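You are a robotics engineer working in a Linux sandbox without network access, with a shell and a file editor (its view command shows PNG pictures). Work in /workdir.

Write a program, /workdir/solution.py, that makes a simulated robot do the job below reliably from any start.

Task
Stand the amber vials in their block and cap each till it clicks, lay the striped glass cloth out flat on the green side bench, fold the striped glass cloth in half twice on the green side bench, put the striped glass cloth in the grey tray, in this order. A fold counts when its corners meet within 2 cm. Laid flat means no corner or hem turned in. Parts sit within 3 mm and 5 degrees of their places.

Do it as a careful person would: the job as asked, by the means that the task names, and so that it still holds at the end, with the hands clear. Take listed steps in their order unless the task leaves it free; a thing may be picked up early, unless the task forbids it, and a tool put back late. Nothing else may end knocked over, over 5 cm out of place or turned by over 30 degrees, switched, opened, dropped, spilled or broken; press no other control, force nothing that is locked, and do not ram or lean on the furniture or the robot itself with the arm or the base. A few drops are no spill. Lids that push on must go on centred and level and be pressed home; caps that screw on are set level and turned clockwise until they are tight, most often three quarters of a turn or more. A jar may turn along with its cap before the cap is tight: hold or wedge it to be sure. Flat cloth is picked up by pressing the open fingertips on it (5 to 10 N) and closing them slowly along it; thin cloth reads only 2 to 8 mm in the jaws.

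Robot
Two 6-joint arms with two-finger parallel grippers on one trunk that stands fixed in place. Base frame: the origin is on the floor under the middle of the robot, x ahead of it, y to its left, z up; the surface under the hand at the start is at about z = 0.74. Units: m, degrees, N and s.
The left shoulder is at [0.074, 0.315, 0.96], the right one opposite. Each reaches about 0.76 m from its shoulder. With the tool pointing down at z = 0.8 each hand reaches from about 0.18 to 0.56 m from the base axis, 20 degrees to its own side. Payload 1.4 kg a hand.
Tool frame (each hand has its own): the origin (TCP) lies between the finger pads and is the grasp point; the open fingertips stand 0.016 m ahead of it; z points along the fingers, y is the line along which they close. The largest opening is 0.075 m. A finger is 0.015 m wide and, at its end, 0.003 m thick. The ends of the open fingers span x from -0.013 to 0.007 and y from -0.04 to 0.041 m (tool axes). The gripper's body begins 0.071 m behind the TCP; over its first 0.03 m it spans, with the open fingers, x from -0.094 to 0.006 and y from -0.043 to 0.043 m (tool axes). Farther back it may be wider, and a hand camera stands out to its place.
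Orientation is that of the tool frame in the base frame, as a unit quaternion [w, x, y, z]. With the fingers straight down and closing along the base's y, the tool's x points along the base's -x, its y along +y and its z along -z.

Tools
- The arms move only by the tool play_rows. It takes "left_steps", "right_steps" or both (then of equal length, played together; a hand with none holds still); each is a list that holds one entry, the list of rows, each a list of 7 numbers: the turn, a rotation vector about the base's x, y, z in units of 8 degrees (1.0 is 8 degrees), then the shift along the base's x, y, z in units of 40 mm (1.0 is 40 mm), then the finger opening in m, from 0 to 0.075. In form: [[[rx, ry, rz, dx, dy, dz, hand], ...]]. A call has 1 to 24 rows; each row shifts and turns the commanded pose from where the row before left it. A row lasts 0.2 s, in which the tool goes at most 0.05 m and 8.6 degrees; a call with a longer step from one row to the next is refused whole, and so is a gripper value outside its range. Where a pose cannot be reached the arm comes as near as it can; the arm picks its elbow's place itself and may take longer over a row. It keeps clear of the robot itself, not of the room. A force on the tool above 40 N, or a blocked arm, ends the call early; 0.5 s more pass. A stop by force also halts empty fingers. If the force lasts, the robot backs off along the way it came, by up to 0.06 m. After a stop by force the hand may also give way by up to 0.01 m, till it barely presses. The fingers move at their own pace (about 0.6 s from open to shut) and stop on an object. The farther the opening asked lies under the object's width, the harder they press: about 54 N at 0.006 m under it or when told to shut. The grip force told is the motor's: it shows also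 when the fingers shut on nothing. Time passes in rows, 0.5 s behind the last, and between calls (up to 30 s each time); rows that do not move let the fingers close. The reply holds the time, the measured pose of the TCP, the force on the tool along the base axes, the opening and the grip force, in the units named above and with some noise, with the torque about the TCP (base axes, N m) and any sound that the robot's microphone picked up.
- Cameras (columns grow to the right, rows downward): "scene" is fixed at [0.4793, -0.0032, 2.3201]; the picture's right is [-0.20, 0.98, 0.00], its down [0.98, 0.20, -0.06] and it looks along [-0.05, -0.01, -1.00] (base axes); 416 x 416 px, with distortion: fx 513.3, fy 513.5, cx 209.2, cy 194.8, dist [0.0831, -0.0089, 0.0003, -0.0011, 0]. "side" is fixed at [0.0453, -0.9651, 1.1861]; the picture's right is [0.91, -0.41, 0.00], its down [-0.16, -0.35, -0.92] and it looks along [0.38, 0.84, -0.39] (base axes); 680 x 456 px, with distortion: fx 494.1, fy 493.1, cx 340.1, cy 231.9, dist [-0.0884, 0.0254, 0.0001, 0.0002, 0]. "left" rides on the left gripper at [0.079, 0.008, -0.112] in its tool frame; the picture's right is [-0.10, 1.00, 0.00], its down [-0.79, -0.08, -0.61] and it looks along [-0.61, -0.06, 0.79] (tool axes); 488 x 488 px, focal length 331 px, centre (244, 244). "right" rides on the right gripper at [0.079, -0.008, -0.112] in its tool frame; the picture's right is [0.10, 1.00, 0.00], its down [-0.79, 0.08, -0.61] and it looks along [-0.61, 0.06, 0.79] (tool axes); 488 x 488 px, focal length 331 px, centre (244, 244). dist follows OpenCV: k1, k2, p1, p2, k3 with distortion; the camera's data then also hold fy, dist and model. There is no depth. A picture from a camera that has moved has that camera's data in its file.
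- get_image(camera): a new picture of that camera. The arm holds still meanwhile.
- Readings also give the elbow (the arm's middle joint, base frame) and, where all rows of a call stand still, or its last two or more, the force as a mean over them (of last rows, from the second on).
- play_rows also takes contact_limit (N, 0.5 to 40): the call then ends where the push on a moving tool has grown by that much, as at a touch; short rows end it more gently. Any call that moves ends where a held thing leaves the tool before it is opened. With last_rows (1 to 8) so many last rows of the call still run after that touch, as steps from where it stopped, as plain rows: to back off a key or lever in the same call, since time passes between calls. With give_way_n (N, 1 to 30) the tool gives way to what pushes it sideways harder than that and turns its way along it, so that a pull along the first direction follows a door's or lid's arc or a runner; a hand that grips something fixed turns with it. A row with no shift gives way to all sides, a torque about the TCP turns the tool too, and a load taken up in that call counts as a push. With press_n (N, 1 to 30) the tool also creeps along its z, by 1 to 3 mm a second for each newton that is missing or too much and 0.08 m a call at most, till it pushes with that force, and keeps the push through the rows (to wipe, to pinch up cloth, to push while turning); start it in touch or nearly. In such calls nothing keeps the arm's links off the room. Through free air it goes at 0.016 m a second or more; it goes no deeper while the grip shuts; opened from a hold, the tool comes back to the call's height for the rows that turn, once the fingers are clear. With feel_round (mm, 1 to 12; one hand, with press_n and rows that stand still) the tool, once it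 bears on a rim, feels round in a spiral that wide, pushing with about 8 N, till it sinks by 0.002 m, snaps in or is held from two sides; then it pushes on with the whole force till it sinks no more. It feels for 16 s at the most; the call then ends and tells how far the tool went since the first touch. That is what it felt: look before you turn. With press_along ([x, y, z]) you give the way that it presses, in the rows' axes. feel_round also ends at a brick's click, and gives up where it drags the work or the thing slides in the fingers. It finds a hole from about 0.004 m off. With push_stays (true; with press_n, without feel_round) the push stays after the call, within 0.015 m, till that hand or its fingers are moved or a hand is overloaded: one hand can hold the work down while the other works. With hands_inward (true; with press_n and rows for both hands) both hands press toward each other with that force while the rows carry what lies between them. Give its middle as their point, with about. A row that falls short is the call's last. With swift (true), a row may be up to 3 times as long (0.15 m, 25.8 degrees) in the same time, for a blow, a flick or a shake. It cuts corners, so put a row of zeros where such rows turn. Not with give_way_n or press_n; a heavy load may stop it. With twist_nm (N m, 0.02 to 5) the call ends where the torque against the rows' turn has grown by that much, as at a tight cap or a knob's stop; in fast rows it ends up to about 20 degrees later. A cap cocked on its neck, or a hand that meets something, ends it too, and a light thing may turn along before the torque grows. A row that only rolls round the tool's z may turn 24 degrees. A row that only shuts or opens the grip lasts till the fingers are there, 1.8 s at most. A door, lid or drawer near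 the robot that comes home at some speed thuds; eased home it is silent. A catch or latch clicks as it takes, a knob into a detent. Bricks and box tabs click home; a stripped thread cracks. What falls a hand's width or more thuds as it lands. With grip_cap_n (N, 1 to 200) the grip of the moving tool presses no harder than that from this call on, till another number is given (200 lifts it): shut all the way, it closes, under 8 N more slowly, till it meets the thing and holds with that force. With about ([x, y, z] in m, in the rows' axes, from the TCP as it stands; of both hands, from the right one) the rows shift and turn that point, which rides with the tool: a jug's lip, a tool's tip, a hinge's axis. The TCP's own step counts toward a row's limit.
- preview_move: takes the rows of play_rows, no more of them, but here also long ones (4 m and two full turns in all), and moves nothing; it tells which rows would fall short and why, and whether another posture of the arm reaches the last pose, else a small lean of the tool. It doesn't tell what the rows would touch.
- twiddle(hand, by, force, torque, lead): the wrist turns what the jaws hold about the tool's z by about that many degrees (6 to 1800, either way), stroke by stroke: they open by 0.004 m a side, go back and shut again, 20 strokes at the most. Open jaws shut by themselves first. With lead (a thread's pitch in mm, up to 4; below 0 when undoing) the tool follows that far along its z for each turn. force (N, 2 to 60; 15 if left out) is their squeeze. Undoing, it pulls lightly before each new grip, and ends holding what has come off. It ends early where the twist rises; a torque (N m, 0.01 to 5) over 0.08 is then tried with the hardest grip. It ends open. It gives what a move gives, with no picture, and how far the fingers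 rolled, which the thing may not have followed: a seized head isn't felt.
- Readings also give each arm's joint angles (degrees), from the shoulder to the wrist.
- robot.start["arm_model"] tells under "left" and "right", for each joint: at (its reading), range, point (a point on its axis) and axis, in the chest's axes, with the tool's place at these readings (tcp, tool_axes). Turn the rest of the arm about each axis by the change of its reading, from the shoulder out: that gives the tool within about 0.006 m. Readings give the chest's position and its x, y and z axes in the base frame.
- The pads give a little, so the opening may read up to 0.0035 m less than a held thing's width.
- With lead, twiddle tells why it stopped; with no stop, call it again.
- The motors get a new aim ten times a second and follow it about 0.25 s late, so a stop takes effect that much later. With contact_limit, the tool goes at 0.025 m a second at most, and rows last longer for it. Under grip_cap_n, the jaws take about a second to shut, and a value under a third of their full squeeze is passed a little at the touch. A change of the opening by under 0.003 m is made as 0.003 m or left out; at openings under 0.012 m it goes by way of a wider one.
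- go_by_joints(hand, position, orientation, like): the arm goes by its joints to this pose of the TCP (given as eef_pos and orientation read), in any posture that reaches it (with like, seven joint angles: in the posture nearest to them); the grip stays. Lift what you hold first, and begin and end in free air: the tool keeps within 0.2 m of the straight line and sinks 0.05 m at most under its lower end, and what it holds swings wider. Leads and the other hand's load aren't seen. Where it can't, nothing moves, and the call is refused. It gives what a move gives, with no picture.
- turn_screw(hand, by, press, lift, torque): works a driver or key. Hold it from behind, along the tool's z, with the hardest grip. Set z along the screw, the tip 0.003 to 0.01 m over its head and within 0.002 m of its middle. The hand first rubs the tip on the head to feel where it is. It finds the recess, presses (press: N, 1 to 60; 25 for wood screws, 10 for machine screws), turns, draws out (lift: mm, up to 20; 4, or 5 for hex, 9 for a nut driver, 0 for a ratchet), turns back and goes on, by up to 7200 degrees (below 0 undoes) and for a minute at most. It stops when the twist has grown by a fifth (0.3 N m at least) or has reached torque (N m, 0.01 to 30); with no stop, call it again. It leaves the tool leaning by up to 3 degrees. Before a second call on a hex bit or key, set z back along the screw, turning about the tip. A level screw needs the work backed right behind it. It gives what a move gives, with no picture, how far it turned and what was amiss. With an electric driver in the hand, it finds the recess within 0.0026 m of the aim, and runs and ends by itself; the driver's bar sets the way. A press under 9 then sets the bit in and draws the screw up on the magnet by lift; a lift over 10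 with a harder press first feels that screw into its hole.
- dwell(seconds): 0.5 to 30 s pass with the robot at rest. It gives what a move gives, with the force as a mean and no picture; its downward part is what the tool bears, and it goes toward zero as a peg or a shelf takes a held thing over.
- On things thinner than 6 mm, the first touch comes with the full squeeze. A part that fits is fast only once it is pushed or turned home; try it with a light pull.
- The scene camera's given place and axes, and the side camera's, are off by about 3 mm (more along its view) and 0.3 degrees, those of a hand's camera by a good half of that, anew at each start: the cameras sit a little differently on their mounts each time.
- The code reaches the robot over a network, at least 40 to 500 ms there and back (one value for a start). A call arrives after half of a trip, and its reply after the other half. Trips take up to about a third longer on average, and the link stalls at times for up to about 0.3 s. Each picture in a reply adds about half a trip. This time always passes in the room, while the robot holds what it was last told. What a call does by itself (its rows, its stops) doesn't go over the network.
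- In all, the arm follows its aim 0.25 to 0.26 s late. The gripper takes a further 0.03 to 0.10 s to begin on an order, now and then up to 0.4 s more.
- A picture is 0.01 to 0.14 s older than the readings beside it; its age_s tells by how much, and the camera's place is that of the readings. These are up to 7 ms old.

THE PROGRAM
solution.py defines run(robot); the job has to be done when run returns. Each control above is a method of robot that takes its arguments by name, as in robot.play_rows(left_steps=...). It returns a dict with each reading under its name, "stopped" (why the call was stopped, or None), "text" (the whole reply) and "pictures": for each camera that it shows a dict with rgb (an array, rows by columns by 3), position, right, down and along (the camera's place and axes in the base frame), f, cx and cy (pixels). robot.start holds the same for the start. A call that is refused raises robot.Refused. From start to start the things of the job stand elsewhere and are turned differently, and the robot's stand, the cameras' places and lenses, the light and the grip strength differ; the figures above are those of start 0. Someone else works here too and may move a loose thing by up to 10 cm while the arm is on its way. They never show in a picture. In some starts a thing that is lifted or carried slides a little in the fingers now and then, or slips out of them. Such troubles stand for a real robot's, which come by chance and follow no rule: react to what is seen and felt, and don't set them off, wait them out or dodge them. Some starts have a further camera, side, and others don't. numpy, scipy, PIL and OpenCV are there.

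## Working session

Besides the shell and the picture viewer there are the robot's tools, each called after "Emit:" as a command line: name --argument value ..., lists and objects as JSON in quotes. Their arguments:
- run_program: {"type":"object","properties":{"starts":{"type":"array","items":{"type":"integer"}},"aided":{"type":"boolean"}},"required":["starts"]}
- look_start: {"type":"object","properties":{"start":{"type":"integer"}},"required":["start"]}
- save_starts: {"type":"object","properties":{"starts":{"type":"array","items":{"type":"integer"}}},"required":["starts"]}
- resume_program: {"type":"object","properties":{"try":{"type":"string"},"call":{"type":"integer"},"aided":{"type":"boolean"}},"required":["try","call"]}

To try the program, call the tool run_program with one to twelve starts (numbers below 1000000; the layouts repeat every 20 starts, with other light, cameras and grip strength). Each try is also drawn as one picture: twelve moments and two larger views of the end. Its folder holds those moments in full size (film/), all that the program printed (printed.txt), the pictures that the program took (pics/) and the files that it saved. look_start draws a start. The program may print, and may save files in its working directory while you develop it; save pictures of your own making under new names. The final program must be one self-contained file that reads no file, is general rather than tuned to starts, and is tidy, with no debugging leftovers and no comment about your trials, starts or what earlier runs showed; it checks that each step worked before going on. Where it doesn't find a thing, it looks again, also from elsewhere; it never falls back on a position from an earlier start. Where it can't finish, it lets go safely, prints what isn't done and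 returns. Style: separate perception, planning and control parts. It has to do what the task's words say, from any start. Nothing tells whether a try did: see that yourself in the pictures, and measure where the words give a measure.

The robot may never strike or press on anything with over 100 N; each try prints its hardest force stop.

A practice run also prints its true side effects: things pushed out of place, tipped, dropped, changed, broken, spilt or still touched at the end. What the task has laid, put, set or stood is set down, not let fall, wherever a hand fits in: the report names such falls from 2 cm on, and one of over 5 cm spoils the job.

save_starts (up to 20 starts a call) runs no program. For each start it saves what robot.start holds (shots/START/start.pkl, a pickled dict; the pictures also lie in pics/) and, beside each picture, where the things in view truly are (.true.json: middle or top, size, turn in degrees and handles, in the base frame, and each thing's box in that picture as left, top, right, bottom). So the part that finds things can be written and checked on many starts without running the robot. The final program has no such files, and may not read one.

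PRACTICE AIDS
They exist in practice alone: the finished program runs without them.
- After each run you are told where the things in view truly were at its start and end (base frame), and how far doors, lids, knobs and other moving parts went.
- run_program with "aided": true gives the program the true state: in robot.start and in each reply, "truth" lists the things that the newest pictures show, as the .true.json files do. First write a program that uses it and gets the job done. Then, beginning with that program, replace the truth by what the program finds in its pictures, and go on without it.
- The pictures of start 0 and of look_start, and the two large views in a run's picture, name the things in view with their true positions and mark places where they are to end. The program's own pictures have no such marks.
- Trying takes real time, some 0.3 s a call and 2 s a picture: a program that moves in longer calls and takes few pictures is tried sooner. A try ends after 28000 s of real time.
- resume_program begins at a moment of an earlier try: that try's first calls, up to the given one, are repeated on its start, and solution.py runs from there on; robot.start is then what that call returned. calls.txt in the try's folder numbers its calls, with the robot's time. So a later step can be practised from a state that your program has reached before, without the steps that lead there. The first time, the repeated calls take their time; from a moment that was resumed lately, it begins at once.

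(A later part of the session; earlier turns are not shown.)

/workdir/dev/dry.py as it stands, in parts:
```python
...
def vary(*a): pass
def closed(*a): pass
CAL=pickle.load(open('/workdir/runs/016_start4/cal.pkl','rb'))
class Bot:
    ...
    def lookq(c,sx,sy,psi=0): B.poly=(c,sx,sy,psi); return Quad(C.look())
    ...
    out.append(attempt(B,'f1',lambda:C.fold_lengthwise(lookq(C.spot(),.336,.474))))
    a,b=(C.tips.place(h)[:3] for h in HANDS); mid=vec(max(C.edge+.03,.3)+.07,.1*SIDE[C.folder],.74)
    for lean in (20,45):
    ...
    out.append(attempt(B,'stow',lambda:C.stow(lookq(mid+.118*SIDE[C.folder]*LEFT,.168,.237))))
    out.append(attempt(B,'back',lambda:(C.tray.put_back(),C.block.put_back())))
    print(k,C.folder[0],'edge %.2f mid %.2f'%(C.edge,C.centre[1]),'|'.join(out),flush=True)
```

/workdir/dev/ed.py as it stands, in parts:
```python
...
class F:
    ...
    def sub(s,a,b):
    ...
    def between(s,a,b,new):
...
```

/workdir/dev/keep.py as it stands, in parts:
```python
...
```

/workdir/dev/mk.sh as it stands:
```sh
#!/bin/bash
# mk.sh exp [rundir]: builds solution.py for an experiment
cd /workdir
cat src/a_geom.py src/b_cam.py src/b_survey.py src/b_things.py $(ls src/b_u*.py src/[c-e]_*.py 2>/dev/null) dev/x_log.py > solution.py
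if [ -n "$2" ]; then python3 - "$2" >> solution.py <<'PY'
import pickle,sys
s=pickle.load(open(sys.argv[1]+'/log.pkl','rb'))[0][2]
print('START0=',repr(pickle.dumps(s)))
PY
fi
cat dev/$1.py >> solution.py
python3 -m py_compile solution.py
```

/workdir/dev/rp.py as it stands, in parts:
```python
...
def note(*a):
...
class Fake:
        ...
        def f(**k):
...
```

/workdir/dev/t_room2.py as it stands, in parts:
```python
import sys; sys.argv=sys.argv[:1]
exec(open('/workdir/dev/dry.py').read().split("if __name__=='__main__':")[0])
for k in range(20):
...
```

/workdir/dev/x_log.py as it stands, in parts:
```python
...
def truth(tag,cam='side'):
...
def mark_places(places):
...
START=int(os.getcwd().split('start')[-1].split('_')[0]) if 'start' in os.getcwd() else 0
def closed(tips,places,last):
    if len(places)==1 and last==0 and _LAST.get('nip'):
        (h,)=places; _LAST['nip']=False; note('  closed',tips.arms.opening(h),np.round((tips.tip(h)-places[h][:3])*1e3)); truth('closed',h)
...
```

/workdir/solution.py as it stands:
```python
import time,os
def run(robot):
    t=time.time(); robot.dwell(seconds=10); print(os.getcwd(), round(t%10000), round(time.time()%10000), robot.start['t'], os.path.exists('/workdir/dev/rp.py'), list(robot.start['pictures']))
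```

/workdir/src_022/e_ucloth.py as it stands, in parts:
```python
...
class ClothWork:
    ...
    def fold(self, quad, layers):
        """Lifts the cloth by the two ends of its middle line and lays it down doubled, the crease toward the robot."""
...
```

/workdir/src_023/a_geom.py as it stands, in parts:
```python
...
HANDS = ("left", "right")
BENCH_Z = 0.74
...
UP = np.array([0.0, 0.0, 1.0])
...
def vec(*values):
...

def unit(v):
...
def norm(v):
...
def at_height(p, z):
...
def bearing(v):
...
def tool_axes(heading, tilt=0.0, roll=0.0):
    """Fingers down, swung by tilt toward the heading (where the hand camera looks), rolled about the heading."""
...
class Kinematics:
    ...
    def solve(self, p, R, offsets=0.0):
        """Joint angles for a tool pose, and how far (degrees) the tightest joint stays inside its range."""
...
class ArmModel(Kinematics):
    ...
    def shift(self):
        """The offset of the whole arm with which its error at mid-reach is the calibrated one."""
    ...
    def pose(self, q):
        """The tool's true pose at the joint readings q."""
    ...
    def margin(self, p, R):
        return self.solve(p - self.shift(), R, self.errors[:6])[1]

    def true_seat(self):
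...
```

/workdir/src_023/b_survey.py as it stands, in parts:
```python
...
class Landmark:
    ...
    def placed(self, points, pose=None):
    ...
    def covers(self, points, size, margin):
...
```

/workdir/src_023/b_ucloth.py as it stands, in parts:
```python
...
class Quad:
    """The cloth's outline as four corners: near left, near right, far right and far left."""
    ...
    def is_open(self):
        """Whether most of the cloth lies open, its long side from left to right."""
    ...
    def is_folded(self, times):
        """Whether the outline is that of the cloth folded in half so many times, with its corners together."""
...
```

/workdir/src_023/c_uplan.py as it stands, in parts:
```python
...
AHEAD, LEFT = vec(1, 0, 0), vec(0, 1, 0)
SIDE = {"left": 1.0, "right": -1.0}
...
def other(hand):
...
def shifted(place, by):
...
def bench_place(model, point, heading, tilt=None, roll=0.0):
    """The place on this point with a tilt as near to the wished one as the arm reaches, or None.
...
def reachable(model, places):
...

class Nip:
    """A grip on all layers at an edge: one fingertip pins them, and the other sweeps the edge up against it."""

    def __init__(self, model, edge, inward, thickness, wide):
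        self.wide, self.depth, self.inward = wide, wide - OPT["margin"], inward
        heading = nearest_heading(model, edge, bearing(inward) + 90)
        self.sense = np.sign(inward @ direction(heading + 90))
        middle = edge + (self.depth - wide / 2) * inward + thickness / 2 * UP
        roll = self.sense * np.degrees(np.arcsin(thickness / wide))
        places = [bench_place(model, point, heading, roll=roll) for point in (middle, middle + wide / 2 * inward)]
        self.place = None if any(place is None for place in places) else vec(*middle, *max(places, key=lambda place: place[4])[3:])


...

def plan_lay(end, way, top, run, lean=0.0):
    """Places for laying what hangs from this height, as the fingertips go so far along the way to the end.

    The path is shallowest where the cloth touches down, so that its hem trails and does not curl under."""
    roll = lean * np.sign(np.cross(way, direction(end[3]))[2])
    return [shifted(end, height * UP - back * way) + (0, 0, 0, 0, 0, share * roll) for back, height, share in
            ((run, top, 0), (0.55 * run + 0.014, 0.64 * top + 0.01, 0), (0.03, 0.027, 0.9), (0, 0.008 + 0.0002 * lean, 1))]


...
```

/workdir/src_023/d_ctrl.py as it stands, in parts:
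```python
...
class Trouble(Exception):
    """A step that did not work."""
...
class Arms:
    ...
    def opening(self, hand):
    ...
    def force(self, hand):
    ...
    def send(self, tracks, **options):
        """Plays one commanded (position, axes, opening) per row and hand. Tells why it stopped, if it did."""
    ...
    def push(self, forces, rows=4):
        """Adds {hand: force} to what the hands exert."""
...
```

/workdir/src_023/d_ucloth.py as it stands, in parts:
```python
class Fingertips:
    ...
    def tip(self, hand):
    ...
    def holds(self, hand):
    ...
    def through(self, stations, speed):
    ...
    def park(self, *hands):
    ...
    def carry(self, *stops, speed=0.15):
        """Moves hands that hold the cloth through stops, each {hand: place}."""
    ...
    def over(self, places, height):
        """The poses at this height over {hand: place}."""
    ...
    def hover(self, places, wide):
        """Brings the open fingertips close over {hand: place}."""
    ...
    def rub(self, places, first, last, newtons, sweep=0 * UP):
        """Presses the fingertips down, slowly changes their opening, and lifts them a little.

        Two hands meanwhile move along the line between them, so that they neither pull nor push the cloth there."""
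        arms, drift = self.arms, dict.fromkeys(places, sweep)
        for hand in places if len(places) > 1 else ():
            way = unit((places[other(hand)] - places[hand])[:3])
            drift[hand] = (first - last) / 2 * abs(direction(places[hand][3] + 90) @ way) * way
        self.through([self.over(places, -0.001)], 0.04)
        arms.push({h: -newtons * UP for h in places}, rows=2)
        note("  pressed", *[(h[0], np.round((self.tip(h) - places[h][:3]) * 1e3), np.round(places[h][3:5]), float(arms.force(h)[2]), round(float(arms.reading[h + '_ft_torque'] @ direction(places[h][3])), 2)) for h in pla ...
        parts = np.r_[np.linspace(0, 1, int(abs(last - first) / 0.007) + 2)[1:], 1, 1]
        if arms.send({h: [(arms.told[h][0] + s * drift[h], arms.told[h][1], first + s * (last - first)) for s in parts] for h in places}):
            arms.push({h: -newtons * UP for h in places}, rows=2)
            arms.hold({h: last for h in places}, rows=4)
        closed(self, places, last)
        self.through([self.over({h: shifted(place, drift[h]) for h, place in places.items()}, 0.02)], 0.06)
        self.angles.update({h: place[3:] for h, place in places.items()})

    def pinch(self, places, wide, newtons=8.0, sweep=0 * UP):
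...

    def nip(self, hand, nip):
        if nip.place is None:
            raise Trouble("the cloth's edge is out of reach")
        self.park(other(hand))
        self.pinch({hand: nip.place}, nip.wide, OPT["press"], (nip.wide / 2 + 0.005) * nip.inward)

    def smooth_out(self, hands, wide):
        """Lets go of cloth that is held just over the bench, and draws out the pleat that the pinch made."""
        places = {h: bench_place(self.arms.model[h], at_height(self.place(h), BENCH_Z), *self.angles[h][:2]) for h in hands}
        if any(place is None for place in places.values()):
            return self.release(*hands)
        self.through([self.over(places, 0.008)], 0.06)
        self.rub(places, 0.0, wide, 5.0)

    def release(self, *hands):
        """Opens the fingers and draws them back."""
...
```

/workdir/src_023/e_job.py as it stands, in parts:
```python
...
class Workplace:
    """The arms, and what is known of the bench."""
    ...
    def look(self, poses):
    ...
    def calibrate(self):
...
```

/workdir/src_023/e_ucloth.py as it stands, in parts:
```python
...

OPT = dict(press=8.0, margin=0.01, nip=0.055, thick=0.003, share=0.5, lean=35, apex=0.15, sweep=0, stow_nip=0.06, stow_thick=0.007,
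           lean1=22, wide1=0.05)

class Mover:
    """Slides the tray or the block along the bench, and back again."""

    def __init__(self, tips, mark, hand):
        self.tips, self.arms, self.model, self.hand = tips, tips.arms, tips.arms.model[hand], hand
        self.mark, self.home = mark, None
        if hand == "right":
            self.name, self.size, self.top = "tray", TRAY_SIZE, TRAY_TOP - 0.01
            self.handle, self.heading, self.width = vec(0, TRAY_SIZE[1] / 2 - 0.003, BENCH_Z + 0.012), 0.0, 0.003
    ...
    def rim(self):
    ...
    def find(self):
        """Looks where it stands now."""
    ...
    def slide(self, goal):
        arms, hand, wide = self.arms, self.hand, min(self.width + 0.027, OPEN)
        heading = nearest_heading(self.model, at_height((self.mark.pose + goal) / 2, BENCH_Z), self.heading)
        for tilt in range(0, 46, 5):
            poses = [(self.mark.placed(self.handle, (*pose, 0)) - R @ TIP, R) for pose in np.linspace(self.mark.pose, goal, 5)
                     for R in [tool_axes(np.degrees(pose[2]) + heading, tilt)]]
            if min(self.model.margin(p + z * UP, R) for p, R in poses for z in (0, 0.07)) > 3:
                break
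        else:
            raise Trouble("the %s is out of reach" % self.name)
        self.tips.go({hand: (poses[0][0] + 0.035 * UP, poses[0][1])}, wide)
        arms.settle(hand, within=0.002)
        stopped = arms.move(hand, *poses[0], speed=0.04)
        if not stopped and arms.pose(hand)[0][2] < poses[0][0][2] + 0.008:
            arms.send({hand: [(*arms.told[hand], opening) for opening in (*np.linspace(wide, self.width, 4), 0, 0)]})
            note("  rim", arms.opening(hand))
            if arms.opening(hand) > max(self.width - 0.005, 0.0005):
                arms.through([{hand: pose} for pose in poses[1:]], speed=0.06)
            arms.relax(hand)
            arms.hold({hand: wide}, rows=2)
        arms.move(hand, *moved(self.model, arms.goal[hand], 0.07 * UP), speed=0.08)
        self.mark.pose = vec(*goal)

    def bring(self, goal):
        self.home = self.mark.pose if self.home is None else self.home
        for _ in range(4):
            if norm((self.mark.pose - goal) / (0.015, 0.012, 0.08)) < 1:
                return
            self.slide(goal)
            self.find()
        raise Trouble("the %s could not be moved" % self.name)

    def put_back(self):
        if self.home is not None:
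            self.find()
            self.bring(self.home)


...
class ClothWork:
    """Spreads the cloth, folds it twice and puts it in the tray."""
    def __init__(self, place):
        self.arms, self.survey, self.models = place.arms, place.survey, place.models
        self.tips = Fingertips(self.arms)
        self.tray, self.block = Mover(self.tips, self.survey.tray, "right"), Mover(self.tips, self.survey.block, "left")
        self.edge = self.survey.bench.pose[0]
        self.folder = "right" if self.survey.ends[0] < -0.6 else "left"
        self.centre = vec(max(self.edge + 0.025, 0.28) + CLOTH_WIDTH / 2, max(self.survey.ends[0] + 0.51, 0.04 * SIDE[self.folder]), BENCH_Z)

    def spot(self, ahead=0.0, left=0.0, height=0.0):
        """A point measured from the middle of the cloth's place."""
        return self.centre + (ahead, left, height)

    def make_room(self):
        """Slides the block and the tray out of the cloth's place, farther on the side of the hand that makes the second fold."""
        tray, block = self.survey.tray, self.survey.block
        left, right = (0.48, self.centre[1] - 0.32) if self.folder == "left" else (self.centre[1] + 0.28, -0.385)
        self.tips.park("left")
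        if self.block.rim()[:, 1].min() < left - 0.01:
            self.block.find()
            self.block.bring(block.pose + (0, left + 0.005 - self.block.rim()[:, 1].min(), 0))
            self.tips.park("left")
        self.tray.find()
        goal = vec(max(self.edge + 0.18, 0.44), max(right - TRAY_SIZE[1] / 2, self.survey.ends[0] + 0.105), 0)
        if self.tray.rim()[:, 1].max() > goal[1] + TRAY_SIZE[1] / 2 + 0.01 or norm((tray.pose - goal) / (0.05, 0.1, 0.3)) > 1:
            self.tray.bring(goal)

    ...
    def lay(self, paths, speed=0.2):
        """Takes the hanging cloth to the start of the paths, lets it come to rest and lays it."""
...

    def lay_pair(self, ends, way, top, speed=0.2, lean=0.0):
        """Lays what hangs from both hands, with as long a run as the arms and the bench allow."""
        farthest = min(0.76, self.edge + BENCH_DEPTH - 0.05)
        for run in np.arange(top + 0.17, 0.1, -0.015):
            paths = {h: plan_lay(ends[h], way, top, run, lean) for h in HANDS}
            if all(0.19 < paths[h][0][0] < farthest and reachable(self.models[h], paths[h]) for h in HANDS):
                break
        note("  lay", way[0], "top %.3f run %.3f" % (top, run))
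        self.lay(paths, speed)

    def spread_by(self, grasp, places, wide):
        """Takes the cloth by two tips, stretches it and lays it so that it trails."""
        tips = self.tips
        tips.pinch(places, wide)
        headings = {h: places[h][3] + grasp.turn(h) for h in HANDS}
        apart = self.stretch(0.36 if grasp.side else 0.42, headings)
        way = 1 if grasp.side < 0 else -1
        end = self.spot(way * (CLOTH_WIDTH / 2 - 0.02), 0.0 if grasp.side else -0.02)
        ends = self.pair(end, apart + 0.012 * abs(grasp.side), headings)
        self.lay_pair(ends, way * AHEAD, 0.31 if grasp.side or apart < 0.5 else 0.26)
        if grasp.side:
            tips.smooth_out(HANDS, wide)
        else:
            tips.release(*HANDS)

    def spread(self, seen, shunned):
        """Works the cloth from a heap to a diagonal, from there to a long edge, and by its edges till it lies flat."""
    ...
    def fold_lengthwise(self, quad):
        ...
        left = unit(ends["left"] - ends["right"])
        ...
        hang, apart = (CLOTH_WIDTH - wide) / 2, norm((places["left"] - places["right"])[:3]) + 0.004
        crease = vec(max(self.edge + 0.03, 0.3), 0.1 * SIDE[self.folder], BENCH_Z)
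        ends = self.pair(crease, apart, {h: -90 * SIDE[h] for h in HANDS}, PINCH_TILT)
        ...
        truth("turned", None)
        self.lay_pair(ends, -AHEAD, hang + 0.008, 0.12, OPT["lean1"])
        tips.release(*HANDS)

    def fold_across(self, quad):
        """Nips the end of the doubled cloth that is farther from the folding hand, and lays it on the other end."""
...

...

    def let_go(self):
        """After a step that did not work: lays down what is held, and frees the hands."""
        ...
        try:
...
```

```bash
cd /workdir; cat > /tmp/p1.py <<'E'
import sys; sys.path.insert(0,'dev')
from ed import F
with F('src/a_geom.py') as f:
    f.sub('''        return self.solve(p - self.shift(), R, self.errors[:6])[1]
''','''        """How far (degrees) the arm stays inside its joints' ranges and away from the trunk."""
        x, y, z = p - 0.245 * R[:, 2]
        off_trunk = np.hypot(x, max(abs(y) - 0.08, 0)) - 0.17 + 2 * max(z - 1.15, 0)
        return min(self.solve(p - self.shift(), R, self.errors[:6])[1], 200 * off_trunk)
''')
with F('src/d_ucloth.py') if False else F('src/d_ucloth.py') as f:
    f.sub('''        if arms.send({h: [(arms.told[h][0] + s * drift[h], arms.told[h][1], first + s * (last - first)) for s in parts] for h in places}):''',
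'''        if arms.send({h: [(arms.told[h][0] + s * drift[h], arms.told[h][1], first + s * (last - first)) for s in parts] for h in places},
                     grip_cap_n=max(OPT["cap"], 1.4 * newtons)):''')
    f.sub('''[1:], 1, 1]''','''[1:], 1, 1, 1, 1]''')
    f.between('''    def nip(self, hand, nip):''','''    def smooth_out(''','''    def scoop(self, hand, scoop):
        """Slides one fingertip along the bench under a crease, and shuts the other on it."""
        arms, place, wide = self.arms, scoop.place, scoop.wide
        if place is None:
            raise Trouble("the cloth's crease is out of reach")
        before = {hand: shifted(place, -0.028 * scoop.inward)}
        self.hover(before, wide)
        self.through([self.over(before, 0.001)], 0.04)
        arms.push({hand: -3 * UP}, rows=2)
        p, R = arms.told[hand]
        track = [(p + s * 0.028 * scoop.inward, R, wide) for s in (0.25, 0.5, 0.75, 1, 1)]
        track += [(track[-1][0] + s * scoop.drift, R, (1 - s) * wide) for s in (0.15, 0.3, 0.45, 0.6, 0.8, 1, 1, 1, 1)]
        arms.send({hand: track[:5]})
        note("  under", np.round((self.tip(hand) - place[:3]) * 1e3), np.round(place[3:]), arms.force(hand)); truth("under", hand)
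        arms.send({hand: track[5:]}, grip_cap_n=OPT["cap"])
        note("  shut", np.round((self.tip(hand) - place[:3]) * 1e3), arms.opening(hand))
        self.through([self.over({hand: shifted(place, scoop.drift)}, 0.02)], 0.06)
        self.angles[hand] = place[3:]
        note("  lifted", arms.opening(hand))
        if not self.holds(hand):
            raise Trouble("the fingers did not catch the cloth")

    def draw_apart(self, places, by):
        """Presses both hands' open fingertips on the cloth and draws them apart, each by so much."""
        arms = self.arms
        self.hover(places, 0.06)
        self.through([self.over(places, -0.001)], 0.04)
        arms.push({h: -5 * UP for h in places}, rows=2)
        ways = {h: by * unit((places[h] - places[other(h)])[:3]) for h in places}
        parts = np.r_[np.linspace(0, 1, int(by / 0.01) + 2)[1:], 1]
        arms.send({h: [(arms.told[h][0] + s * ways[h], arms.told[h][1], 0.06) for s in parts] for h in places})
        note("  drawn", by, [np.round((self.tip(h) - places[h][:3] - ways[h]) * 1e3) for h in places])
        self.through([self.over({h: vec(*at_height(self.tip(h), BENCH_Z), *places[h][3:]) for h in places}, 0.02)], 0.06)

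''')
with F('src/c_uplan.py') as f:
    f.between('class Nip:','def plan_lay(','''class Scoop:
    """A flat grip on a crease: the hand lies on its side, and the lower fingertip goes under the crease's bulge."""

    def __init__(self, model, edge, inward):
        self.wide, self.inward = OPT["scoop_wide"], inward
        heading, roll = bearing(inward) - 90, OPT["roll"]
        half = (self.wide / 2 + 0.003) * tool_axes(heading, 0, roll)[:, 1]
        self.place = bench_place(model, edge + OPT["under"] * inward + half, heading, 0.0, roll)
        self.drift = -OPT["stay"] * half


''')
with F('src/e_ucloth.py') as f:
    f.between('OPT = dict(','class Mover','''OPT = dict(cap=200.0, press=8.0, wide2=0.075, share=0.5, lean2=22, scoop_wide=0.045, roll=50, under=0.012, stay=1.0, lean3=25,
           lean1=22, wide1=0.05)


''')
    f.sub('''for opening in (*np.linspace(wide, self.width, 4), 0, 0)]})''','''for opening in (*np.linspace(wide, self.width, 4), 0, 0)]}, grip_cap_n=200)''')
    f.between('''    def bring(self, goal):''','''    def put_back(''','''    def bring(self, goal):
        self.home = self.mark.pose if self.home is None else self.home
        for slack in (1.0, 1.0, 1.3, 1.6, 2.0):
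            if norm((self.mark.pose - goal) / (0.015, 0.012, 0.08)) < slack:
                return
            if slack < 2:
                self.slide(goal)
                self.find()
        raise Trouble("the %s could not be moved" % self.name)

''')
    f.between('''        self.folder = ''','''    def spot(''','''        self.centre = vec(max(self.edge + 0.025, 0.28) + CLOTH_WIDTH / 2, max(self.survey.ends[0] + 0.51, -0.04), BENCH_Z)

''')
    f.sub('''out of the cloth's place, farther on the side of the hand that makes the second fold."""''','''out of the cloth's place."""''')
    f.sub('''(0.48, self.centre[1] - 0.32) if self.folder == "left" else (self.centre[1] + 0.28, -0.385)''','''self.centre[1] + 0.28, self.centre[1] - 0.345''')
    f.between('''    def lay_pair(''','''    def spread_by(''','''    def lay_down(self, ends, way, top, speed=0.2, lean=0.0):
        """Lays what hangs from the hands, with as long a run as the arms and the bench allow."""
        farthest = min(0.76, self.edge + BENCH_DEPTH - 0.05)
        for run in np.arange(top + 0.17, 0.1, -0.015):
            paths = {h: plan_lay(end, way, top, run, lean) for h, end in ends.items()}
            if all(0.21 < path[0][0] < farthest and reachable(self.models[h], [shifted(path[0], 0.01 * UP)] + path)
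                   for h, path in paths.items()):
                break
        note("  lay", way[0], "top %.3f run %.3f" % (top, run))
        self.lay(paths, speed)

''')
    f.sub('self.lay_pair(ends, way * AHEAD','self.lay_down(ends, way * AHEAD')
    f.sub('self.lay_pair(ends, -AHEAD','self.lay_down(ends, -AHEAD')
    f.sub('0.1 * SIDE[self.folder], BENCH_Z)','self.centre[1], BENCH_Z)')
    f.between('''    def fold_across(''','''    def let_go(''','''    def lift_middle(self, quad, height):
        tips, hand = self.tips, "right"
        (left, _), (right, _) = quad.end(1, OPT["share"]), quad.end(-1, OPT["share"])
        place = bench_place(self.models[hand], (left + right) / 2, bearing(left - right) - 90)
        if place is None:
            raise Trouble("the cloth's middle is out of reach")
        mark_places({0: place}); note("  middle", np.round(place, 3))
        tips.park("left")
        tips.pinch({hand: place}, OPT["wide2"], OPT["press"])
        tips.carry({hand: shifted(place, height * UP)}, speed=0.1)
        note("  up", np.round(tips.tip(hand) * 1e3), self.arms.opening(hand)); truth("up", hand)
        return place

    def lay_packet(self, hang, tilt, lean):
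        end = vec(self.centre[0] - 0.06, max(self.tray.rim()[:, 1].max() + 0.13, -0.2), BENCH_Z, 0, tilt, 0)
        self.lay_down({"right": end}, -LEFT, hang + 0.008, 0.12, lean)
        truth("laid", "right")
        self.tips.release("right")

    def fold_across(self, quad):
        """Lifts the doubled cloth by its middle and lays it down doubled again, the new crease to the right."""
        hang = (CLOTH_LENGTH - OPT["wide2"]) / 2
        place = self.lift_middle(quad, hang + 0.02)
        self.lay_packet(hang, place[4], OPT["lean2"])

    def draw_out(self, quad):
        ends = {h: quad.end(SIDE[h]) for h in HANDS}
        places = {h: bench_place(self.models[h], point + 0.045 * inward, bearing(inward)) for h, (point, inward) in ends.items()}
        self.tips.draw_apart(places, max(CLOTH_LENGTH - norm(ends["left"][0] - ends["right"][0]), 0) / 2 + 0.01)

    def lift_packet(self, quad):
        tips, scoop = self.tips, Scoop(self.models["right"], *quad.end(-1))
        tips.park("left")
        tips.scoop("right", scoop)
        mark_places({0: scoop.place})
        tips.carry({"right": shifted(tips.place("right"), 0.06 * scoop.inward + 0.23 * UP) * (1, 1, 1, 1, 0, 0)}, speed=0.12)
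        note("  up", np.round(tips.tip("right") * 1e3), self.arms.opening("right")); truth("up", "right")

    def stow(self, quad):
        """Takes the folded cloth by its last crease and draws it over the tray's rim into the tray."""
        tips, tray = self.tips, self.survey.tray
        self.tray.find()
        self.lift_packet(quad)
        heading = np.degrees(tray.pose[2]) - 90
        path = [vec(*tray.placed((along, -0.008, BENCH_Z + height)), heading, 0, share * OPT["lean3"])
                for along, height, share in ((0.2, 0.28, 0), (0.2, 0.245, 0), (0.08, 0.18, 0), (-0.03, 0.09, 0.6), (-0.112, 0.02, 1))]
        tips.carry({"right": path[0]}, speed=0.12)
        truth("carried", "right")
        tips.carry(*[{"right": place} for place in path[1:]], speed=0.1)
        truth("laid", "right")
        tips.release("right")

''')
E
python3 /tmp/p1.py; cat dev/ed.py; ls src; head -30 dev/rp.py
```

```text
# tiny editing helpers
class F:
    def __init__(s,p): s.p='/workdir/'+p; s.s=open(s.p).read()
    def sub(s,a,b):
        assert s.s.count(a)>=1,a
        s.s=s.s.replace(a,b); return s
    def between(s,a,b,new):
        i=s.s.index(a); j=s.s.index(b,i) if b else len(s.s); s.s=s.s[:i]+new+s.s[j:]; return s
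    def __enter__(s): return s
    def __exit__(s,t,*a):
        if t is None: open(s.p,'w').write(s.s)
a_geom.py
b_cam.py
b_survey.py
b_things.py
b_ucloth.py
c_plan.py
c_uplan.py
d_ctrl.py
d_ucloth.py
e_job.py
e_ucloth.py
# replay helpers: W,R = replayed(rundir) gives a calibrated Workplace; R.view(n) gives the picture of call n
exec(open('/workdir/dev/lib.py').read())
for _f in sorted(glob.glob('/workdir/src/[a-e]_*.py')): exec(compile(open(_f).read(),_f,'exec'))
import time
QUIET=[not os.environ.get("V")]
def note(*a):
    if not QUIET[0]: print(*a)
def dbg(*a,**k): pass
def truth_near(p): return ''
class Fake:
    class Refused(Exception): pass
    def __init__(s,d):
        s.d=d; s.L,P=loadpics(d); s.n=0; s.last={}; s.truths={}
        for i,c,p,last,t in P: s.L[i][2]['pictures'][c]=p; s.last[i]=last; s.truths[i]=t
        s.start=s.L[0][2]
    def __getattr__(s,name):
        def f(**k):
            if name=='go_by_joints' and s.L[s.n+1][0]!=name: return s.L[s.n][2]
            s.n+=1; assert s.L[s.n][0]==name,(s.n,name,s.L[s.n][0]); return s.L[s.n][2]
        return f
    def view(s,n,models,**o):
        (c,p),=s.L[n][2]['pictures'].items()
        return HandView(p,models[c],s.last[n][c+'_opening'],**o) if c in HANDS else View(p)
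    def views(s,models,cams=HANDS,first=1,**o):
        for n in range(first,len(s.L)):
            if s.L[n][0]=='get_image' and s.L[n][1]['camera'] in cams: yield n,s.view(n,models,**o)
def replayed(d,fresh=False):
    R=Fake(d); f=d+'/W.pkl'
    W=Workplace(R)
    if os.path.exists(f) and not fresh:
```

```bash
cd /workdir; cat > dev/e18.py <<'E'
import traceback
RNG=np.random.default_rng(START)
class Late(Exception): pass
def now(): return [l[2]['t'] for l in _R[0].log if l[2].get('t') is not None][-1]
PASSES=[0]
def vary(tag,g):
    PASSES[0]+=tag=='edge'
    if now()>LIMIT or (PASSES[0]>4 and LASTQ[0].is_open()): raise Late()
    note('V',tag,dict(side=int(g.side),merit=round(float(g.merit),1),m=[round(float(t.match),2) for t in g.tips.values()]))
LASTQ=[None]; _tq=tell_quad
def tell_quad(q): LASTQ[0]=q; _tq(q)
LIMIT=900
def roughly(q,times):
    e=np.array(q.size)-(CLOTH_WIDTH/2,CLOTH_LENGTH/times); return q.stripes_across and -.05<e.min() and e.max()<.06
def go(R):
    W=Workplace(R); W.calibrate(); K=(START//20)
    OPT['cap']=(12.,25.,12.,200.)[K%4]; note('CAP',OPT['cap'])
    C=ClothWork(W)
    try: C.make_room()
    except Trouble as e: note('TROUBLE room',e)
    note('ROOM',C.centre,W.survey.tray.pose,W.survey.block.pose,now())
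    def step(name,f,q,same,keys,tries=3):
        for attempt in range(tries):
            OPT.update({k:float(RNG.choice(v)) for k,v in keys.items()}); note(name,{k:OPT[k] for k in keys})
            try: f(q); ok=True
            except Trouble as e: note('TROUBLE',e); C.let_go(); ok=False
            q=Quad(C.look()); tell_quad(q)
            if not same(q): break
        return q
    def partial(q):
        place=C.lift_middle(q,.10); C.tips.carry({'right':shifted(place,.02*UP)},speed=.1); C.tips.smooth_out(['right'],OPT['wide2'])
    def again(q):
        C.lift_packet(q); C.lay_packet(.225,0,OPT['lean3'])
    F2=dict(share=[.5,.62],press=[8,16],wide2=[.075,.075,.062],lean2=[22])
    SC=dict(roll=[42,56],under=[.008,.016],stay=[0,1],lean3=[25])
    seen=C.look(); cycle=K
    while now()<LIMIT:
        PASSES[0]=0; cycle+=1
        try: q=C.spread(seen,[])
        except (Late,Trouble) as e:
            note('TROUBLE spread',e); q=Quad(C.look())
            if not q.is_open(): break
        q=step('FOLD 1',C.fold_lengthwise,q,Quad.is_open,dict(lean1=[22]))
        note('  folded',q.is_folded(1))
        for n in range(3*(cycle%3!=0)):
            if not roughly(q,1): break
            q=step('PART',partial,q,None or (lambda q:False),F2)
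            if q.size[1]>.3 and q.size[1]<.466: q=step('DRAW',C.draw_out,q,lambda q:.3<q.size[1]<.45,{},2)
        if roughly(q,1):
            q=step('FOLD 2',C.fold_across,q,lambda q:roughly(q,1),F2)
            note('  folded',q.is_folded(2))
            for n in range(3):
                if roughly(q,2): q=step('AGAIN',again,q,lambda q:False,SC)
            if roughly(q,2):
                q=step('STOW',C.stow,q,lambda q:roughly(q,2) and not W.survey.tray.covers(q.centre,TRAY_SIZE,0),SC)
                truth('stowed')
                if now()>LIMIT-200: break
        seen=q.seen
    try: C.tray.put_back(); C.tips.park('right'); C.block.put_back()
    except Trouble as e: note('TROUBLE back',e)
    C.tips.park(*HANDS); truth('end')
E
python3 - <<'E'
import sys; sys.path.insert(0,'/workdir/dev')
from ed import F
with F('dev/dry.py') as f:
    f.between("    a,b=(C.tips.place(h)","    out.append(attempt(B,'back'",'''    mid=vec(max(C.edge+.03,.3)+.07,C.centre[1],.74)
    out.append(attempt(B,'draw',lambda:C.draw_out(lookq(mid,.168,.44))))
    out.append(attempt(B,'f2',lambda:C.fold_across(lookq(mid,.168,.474))))
    e=at_height(C.tips.place('right'),.74); mid=vec(e[0],max(C.tray.rim()[:,1].max()+.13,-.2)+.09,.74)
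    for roll in (42,56):
        OPT.update(roll=roll)
        out.append(attempt(B,'again',lambda:(C.lift_packet(lookq(mid,.168,.237)),C.lay_packet(.225,0,25))))
    out.append(attempt(B,'stow',lambda:C.stow(lookq(mid,.168,.237))))
''')
    f.sub("C.folder[0],","")
with F('dev/x_log.py') as f: f.between("def closed(",None,"def closed(*a): pass\n")
E
FOLDS=1 V=1 python3 dev/dry.py 18 10 2>&1 | grep -v pressed | cut -c1-420; python3 dev/dry.py 8 5 6 2>&1 | cut -c1-700
```

```text
  rim 0.004
  midline [[485.0, 197.0], [485.0, -277.0]]
  lifted ('l', 0.004) ('r', 0.004)
  lay -1.0 top 0.151 run 0.321
  drawn 0.02699795108911384 [array([-13.,   5., -12.]), array([-10.,  -2., -10.])]
  middle [ 0.392 -0.04   0.74  -0.247 18.     0.   ]
  lifted ('r', 0.004)
  up [392. -40. 961.] 0.004
  lay -0.0 top 0.207 run 0.378
  under [-1. -5. -9.] [ 1.  0. 42.] [-0.6  0.1 -0.4]
  shut [ -1. -24. -26.] 0.004
  lifted 0.004
  up [ 414. -157.  995.] 0.004
  lay -0.0 top 0.233 run 0.403
  under [  1.  -5. -10.] [ 1.  0. 56.] [-0.6  0.1 -0.4]
  shut [  1. -19. -32.] 0.004
  lifted 0.004
  up [ 414. -157.  995.] 0.004
  lay -0.0 top 0.233 run 0.403
  under [  1.  -5. -10.] [ 1.  0. 56.] [-0.6  0.1 -0.4]
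  shut [  1. -19. -32.] 0.004
  lifted 0.004
  up [ 414. -157.  995.] 0.004
  rim 0.004
18 edge 0.29 mid -0.04  room 18s g299 t267 l12 | f1 34s g216 t269 l29 | draw 21s g181 t267 l18 | f2 37s g211 t268 l38 | again 37s g218 t268 l42 | again 38s g219 t268 l56 | stow 37s g219 t268 l56 | back 15s g456 t414 l25 
  rim 0.004
  midline [[448.0, 317.0], [448.0, -157.0]]
  lifted ('l', 0.004) ('r', 0.004)
  lay -1.0 top 0.151 run 0.321
  drawn 0.027994925339070074 [array([-10.,   2.,  -9.]), array([-12.,  -7., -12.])]
  middle [ 0.37   0.08   0.74  -0.253 18.     0.   ]
  lifted ('r', 0.004)
  up [370.  80. 963.] 0.004
  lay -0.0 top 0.207 run 0.378
  under [-3. -6. -9.] [-1.  0. 42.] [-0.6  0.1 -0.4]
  shut [ -3. -25. -26.] 0.004
  lifted 0.004
  up [377. -27. 994.] 0.004
  lay -0.0 top 0.233 run 0.403
  under [ -0.  -5. -10.] [ 1.  0. 56.] [-0.6  0.1 -0.4]
  shut [  0. -19. -31.] 0.004
  lifted 0.004
  up [378. -26. 994.] 0.004
  lay -0.0 top 0.233 run 0.403
  under [ -0.  -5. -10.] [ 1.  0. 56.] [-0.6  0.1 -0.4]
  shut [  0. -19. -31.] 0.004
  lifted 0.004
  up [378. -26. 994.] 0.004
  rim 0.004
10 edge 0.19 mid 0.08  room 18s g299 t267 l36 | f1 34s g211 t227 l36 | draw 21s g178 t226 l18 | f2 37s g152 t227 l54 | again 36s g153 t227 l61 | again 37s g153 t225 l61 | stow 36s g215 t225 l56 | back 15s g364 t316 l35 
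8 edge 0.19 mid -0.02  room 18s g299 t267 l6 | hang 40s g157 t186@8/trai180/lay163:4/5 l75 | diag 40s g210 t274 l50 [('right', [0.3, -0.24, 0.77], -0.3)]| edge1 44s g183 t273 l64 [('right', [0.3, -0.24, 0.76], -0.6)]| edge-1 44s g168 t223 l23 | f1 33s g213 t271 l26 | draw 19s g177 t272 l18 | f2 37s g177 t254 l38 | again 37s g183 t272 l42 | again 38s g183 t272 l56 | stow 37s g213 t272 l56 | back 16s g359 t413 l24 
5 edge 0.14 mid -0.04  room 30s g192 t267 l5 | hang 40s g175 t184@8/trai180/lay163:4/5 l72 | diag 39s g213 t268 l43 | edge1 42s g182 t268 l56 [('right', [0.3, -0.26, 0.77], -0.3)]| edge-1 41s g171 t216 l24 | f1 33s g215 t265 l26 | draw 19s g177 t266 l18 | f2 37s g188 t261 l33 | again 37s g199 t266 l42 | again 38s g199 t266 l56 | stow 37s g213 t266 l56 | back 23s g462 t409 l25 
6 edge 0.29 mid -0.04  room 30s g202 t267 l5 | hang 40s g106 t240 l88 | diag 41s g219 t266 l57 | edge1 42s g186 t265 l70 | edge-1 43s g178 t212 l32 | f1 32s g220 t265 l31 | draw 19s g179 t267 l18 | f2 37s g210 t267 l37 | again 37s g218 t267 l42 | again 38s g218 t267 l56 | stow 37s g218 t267 l56 | back 23s g427 t413 l25 
```

```bash
cd /workdir; dev/mk.sh e18
```

```text
(no output)
```

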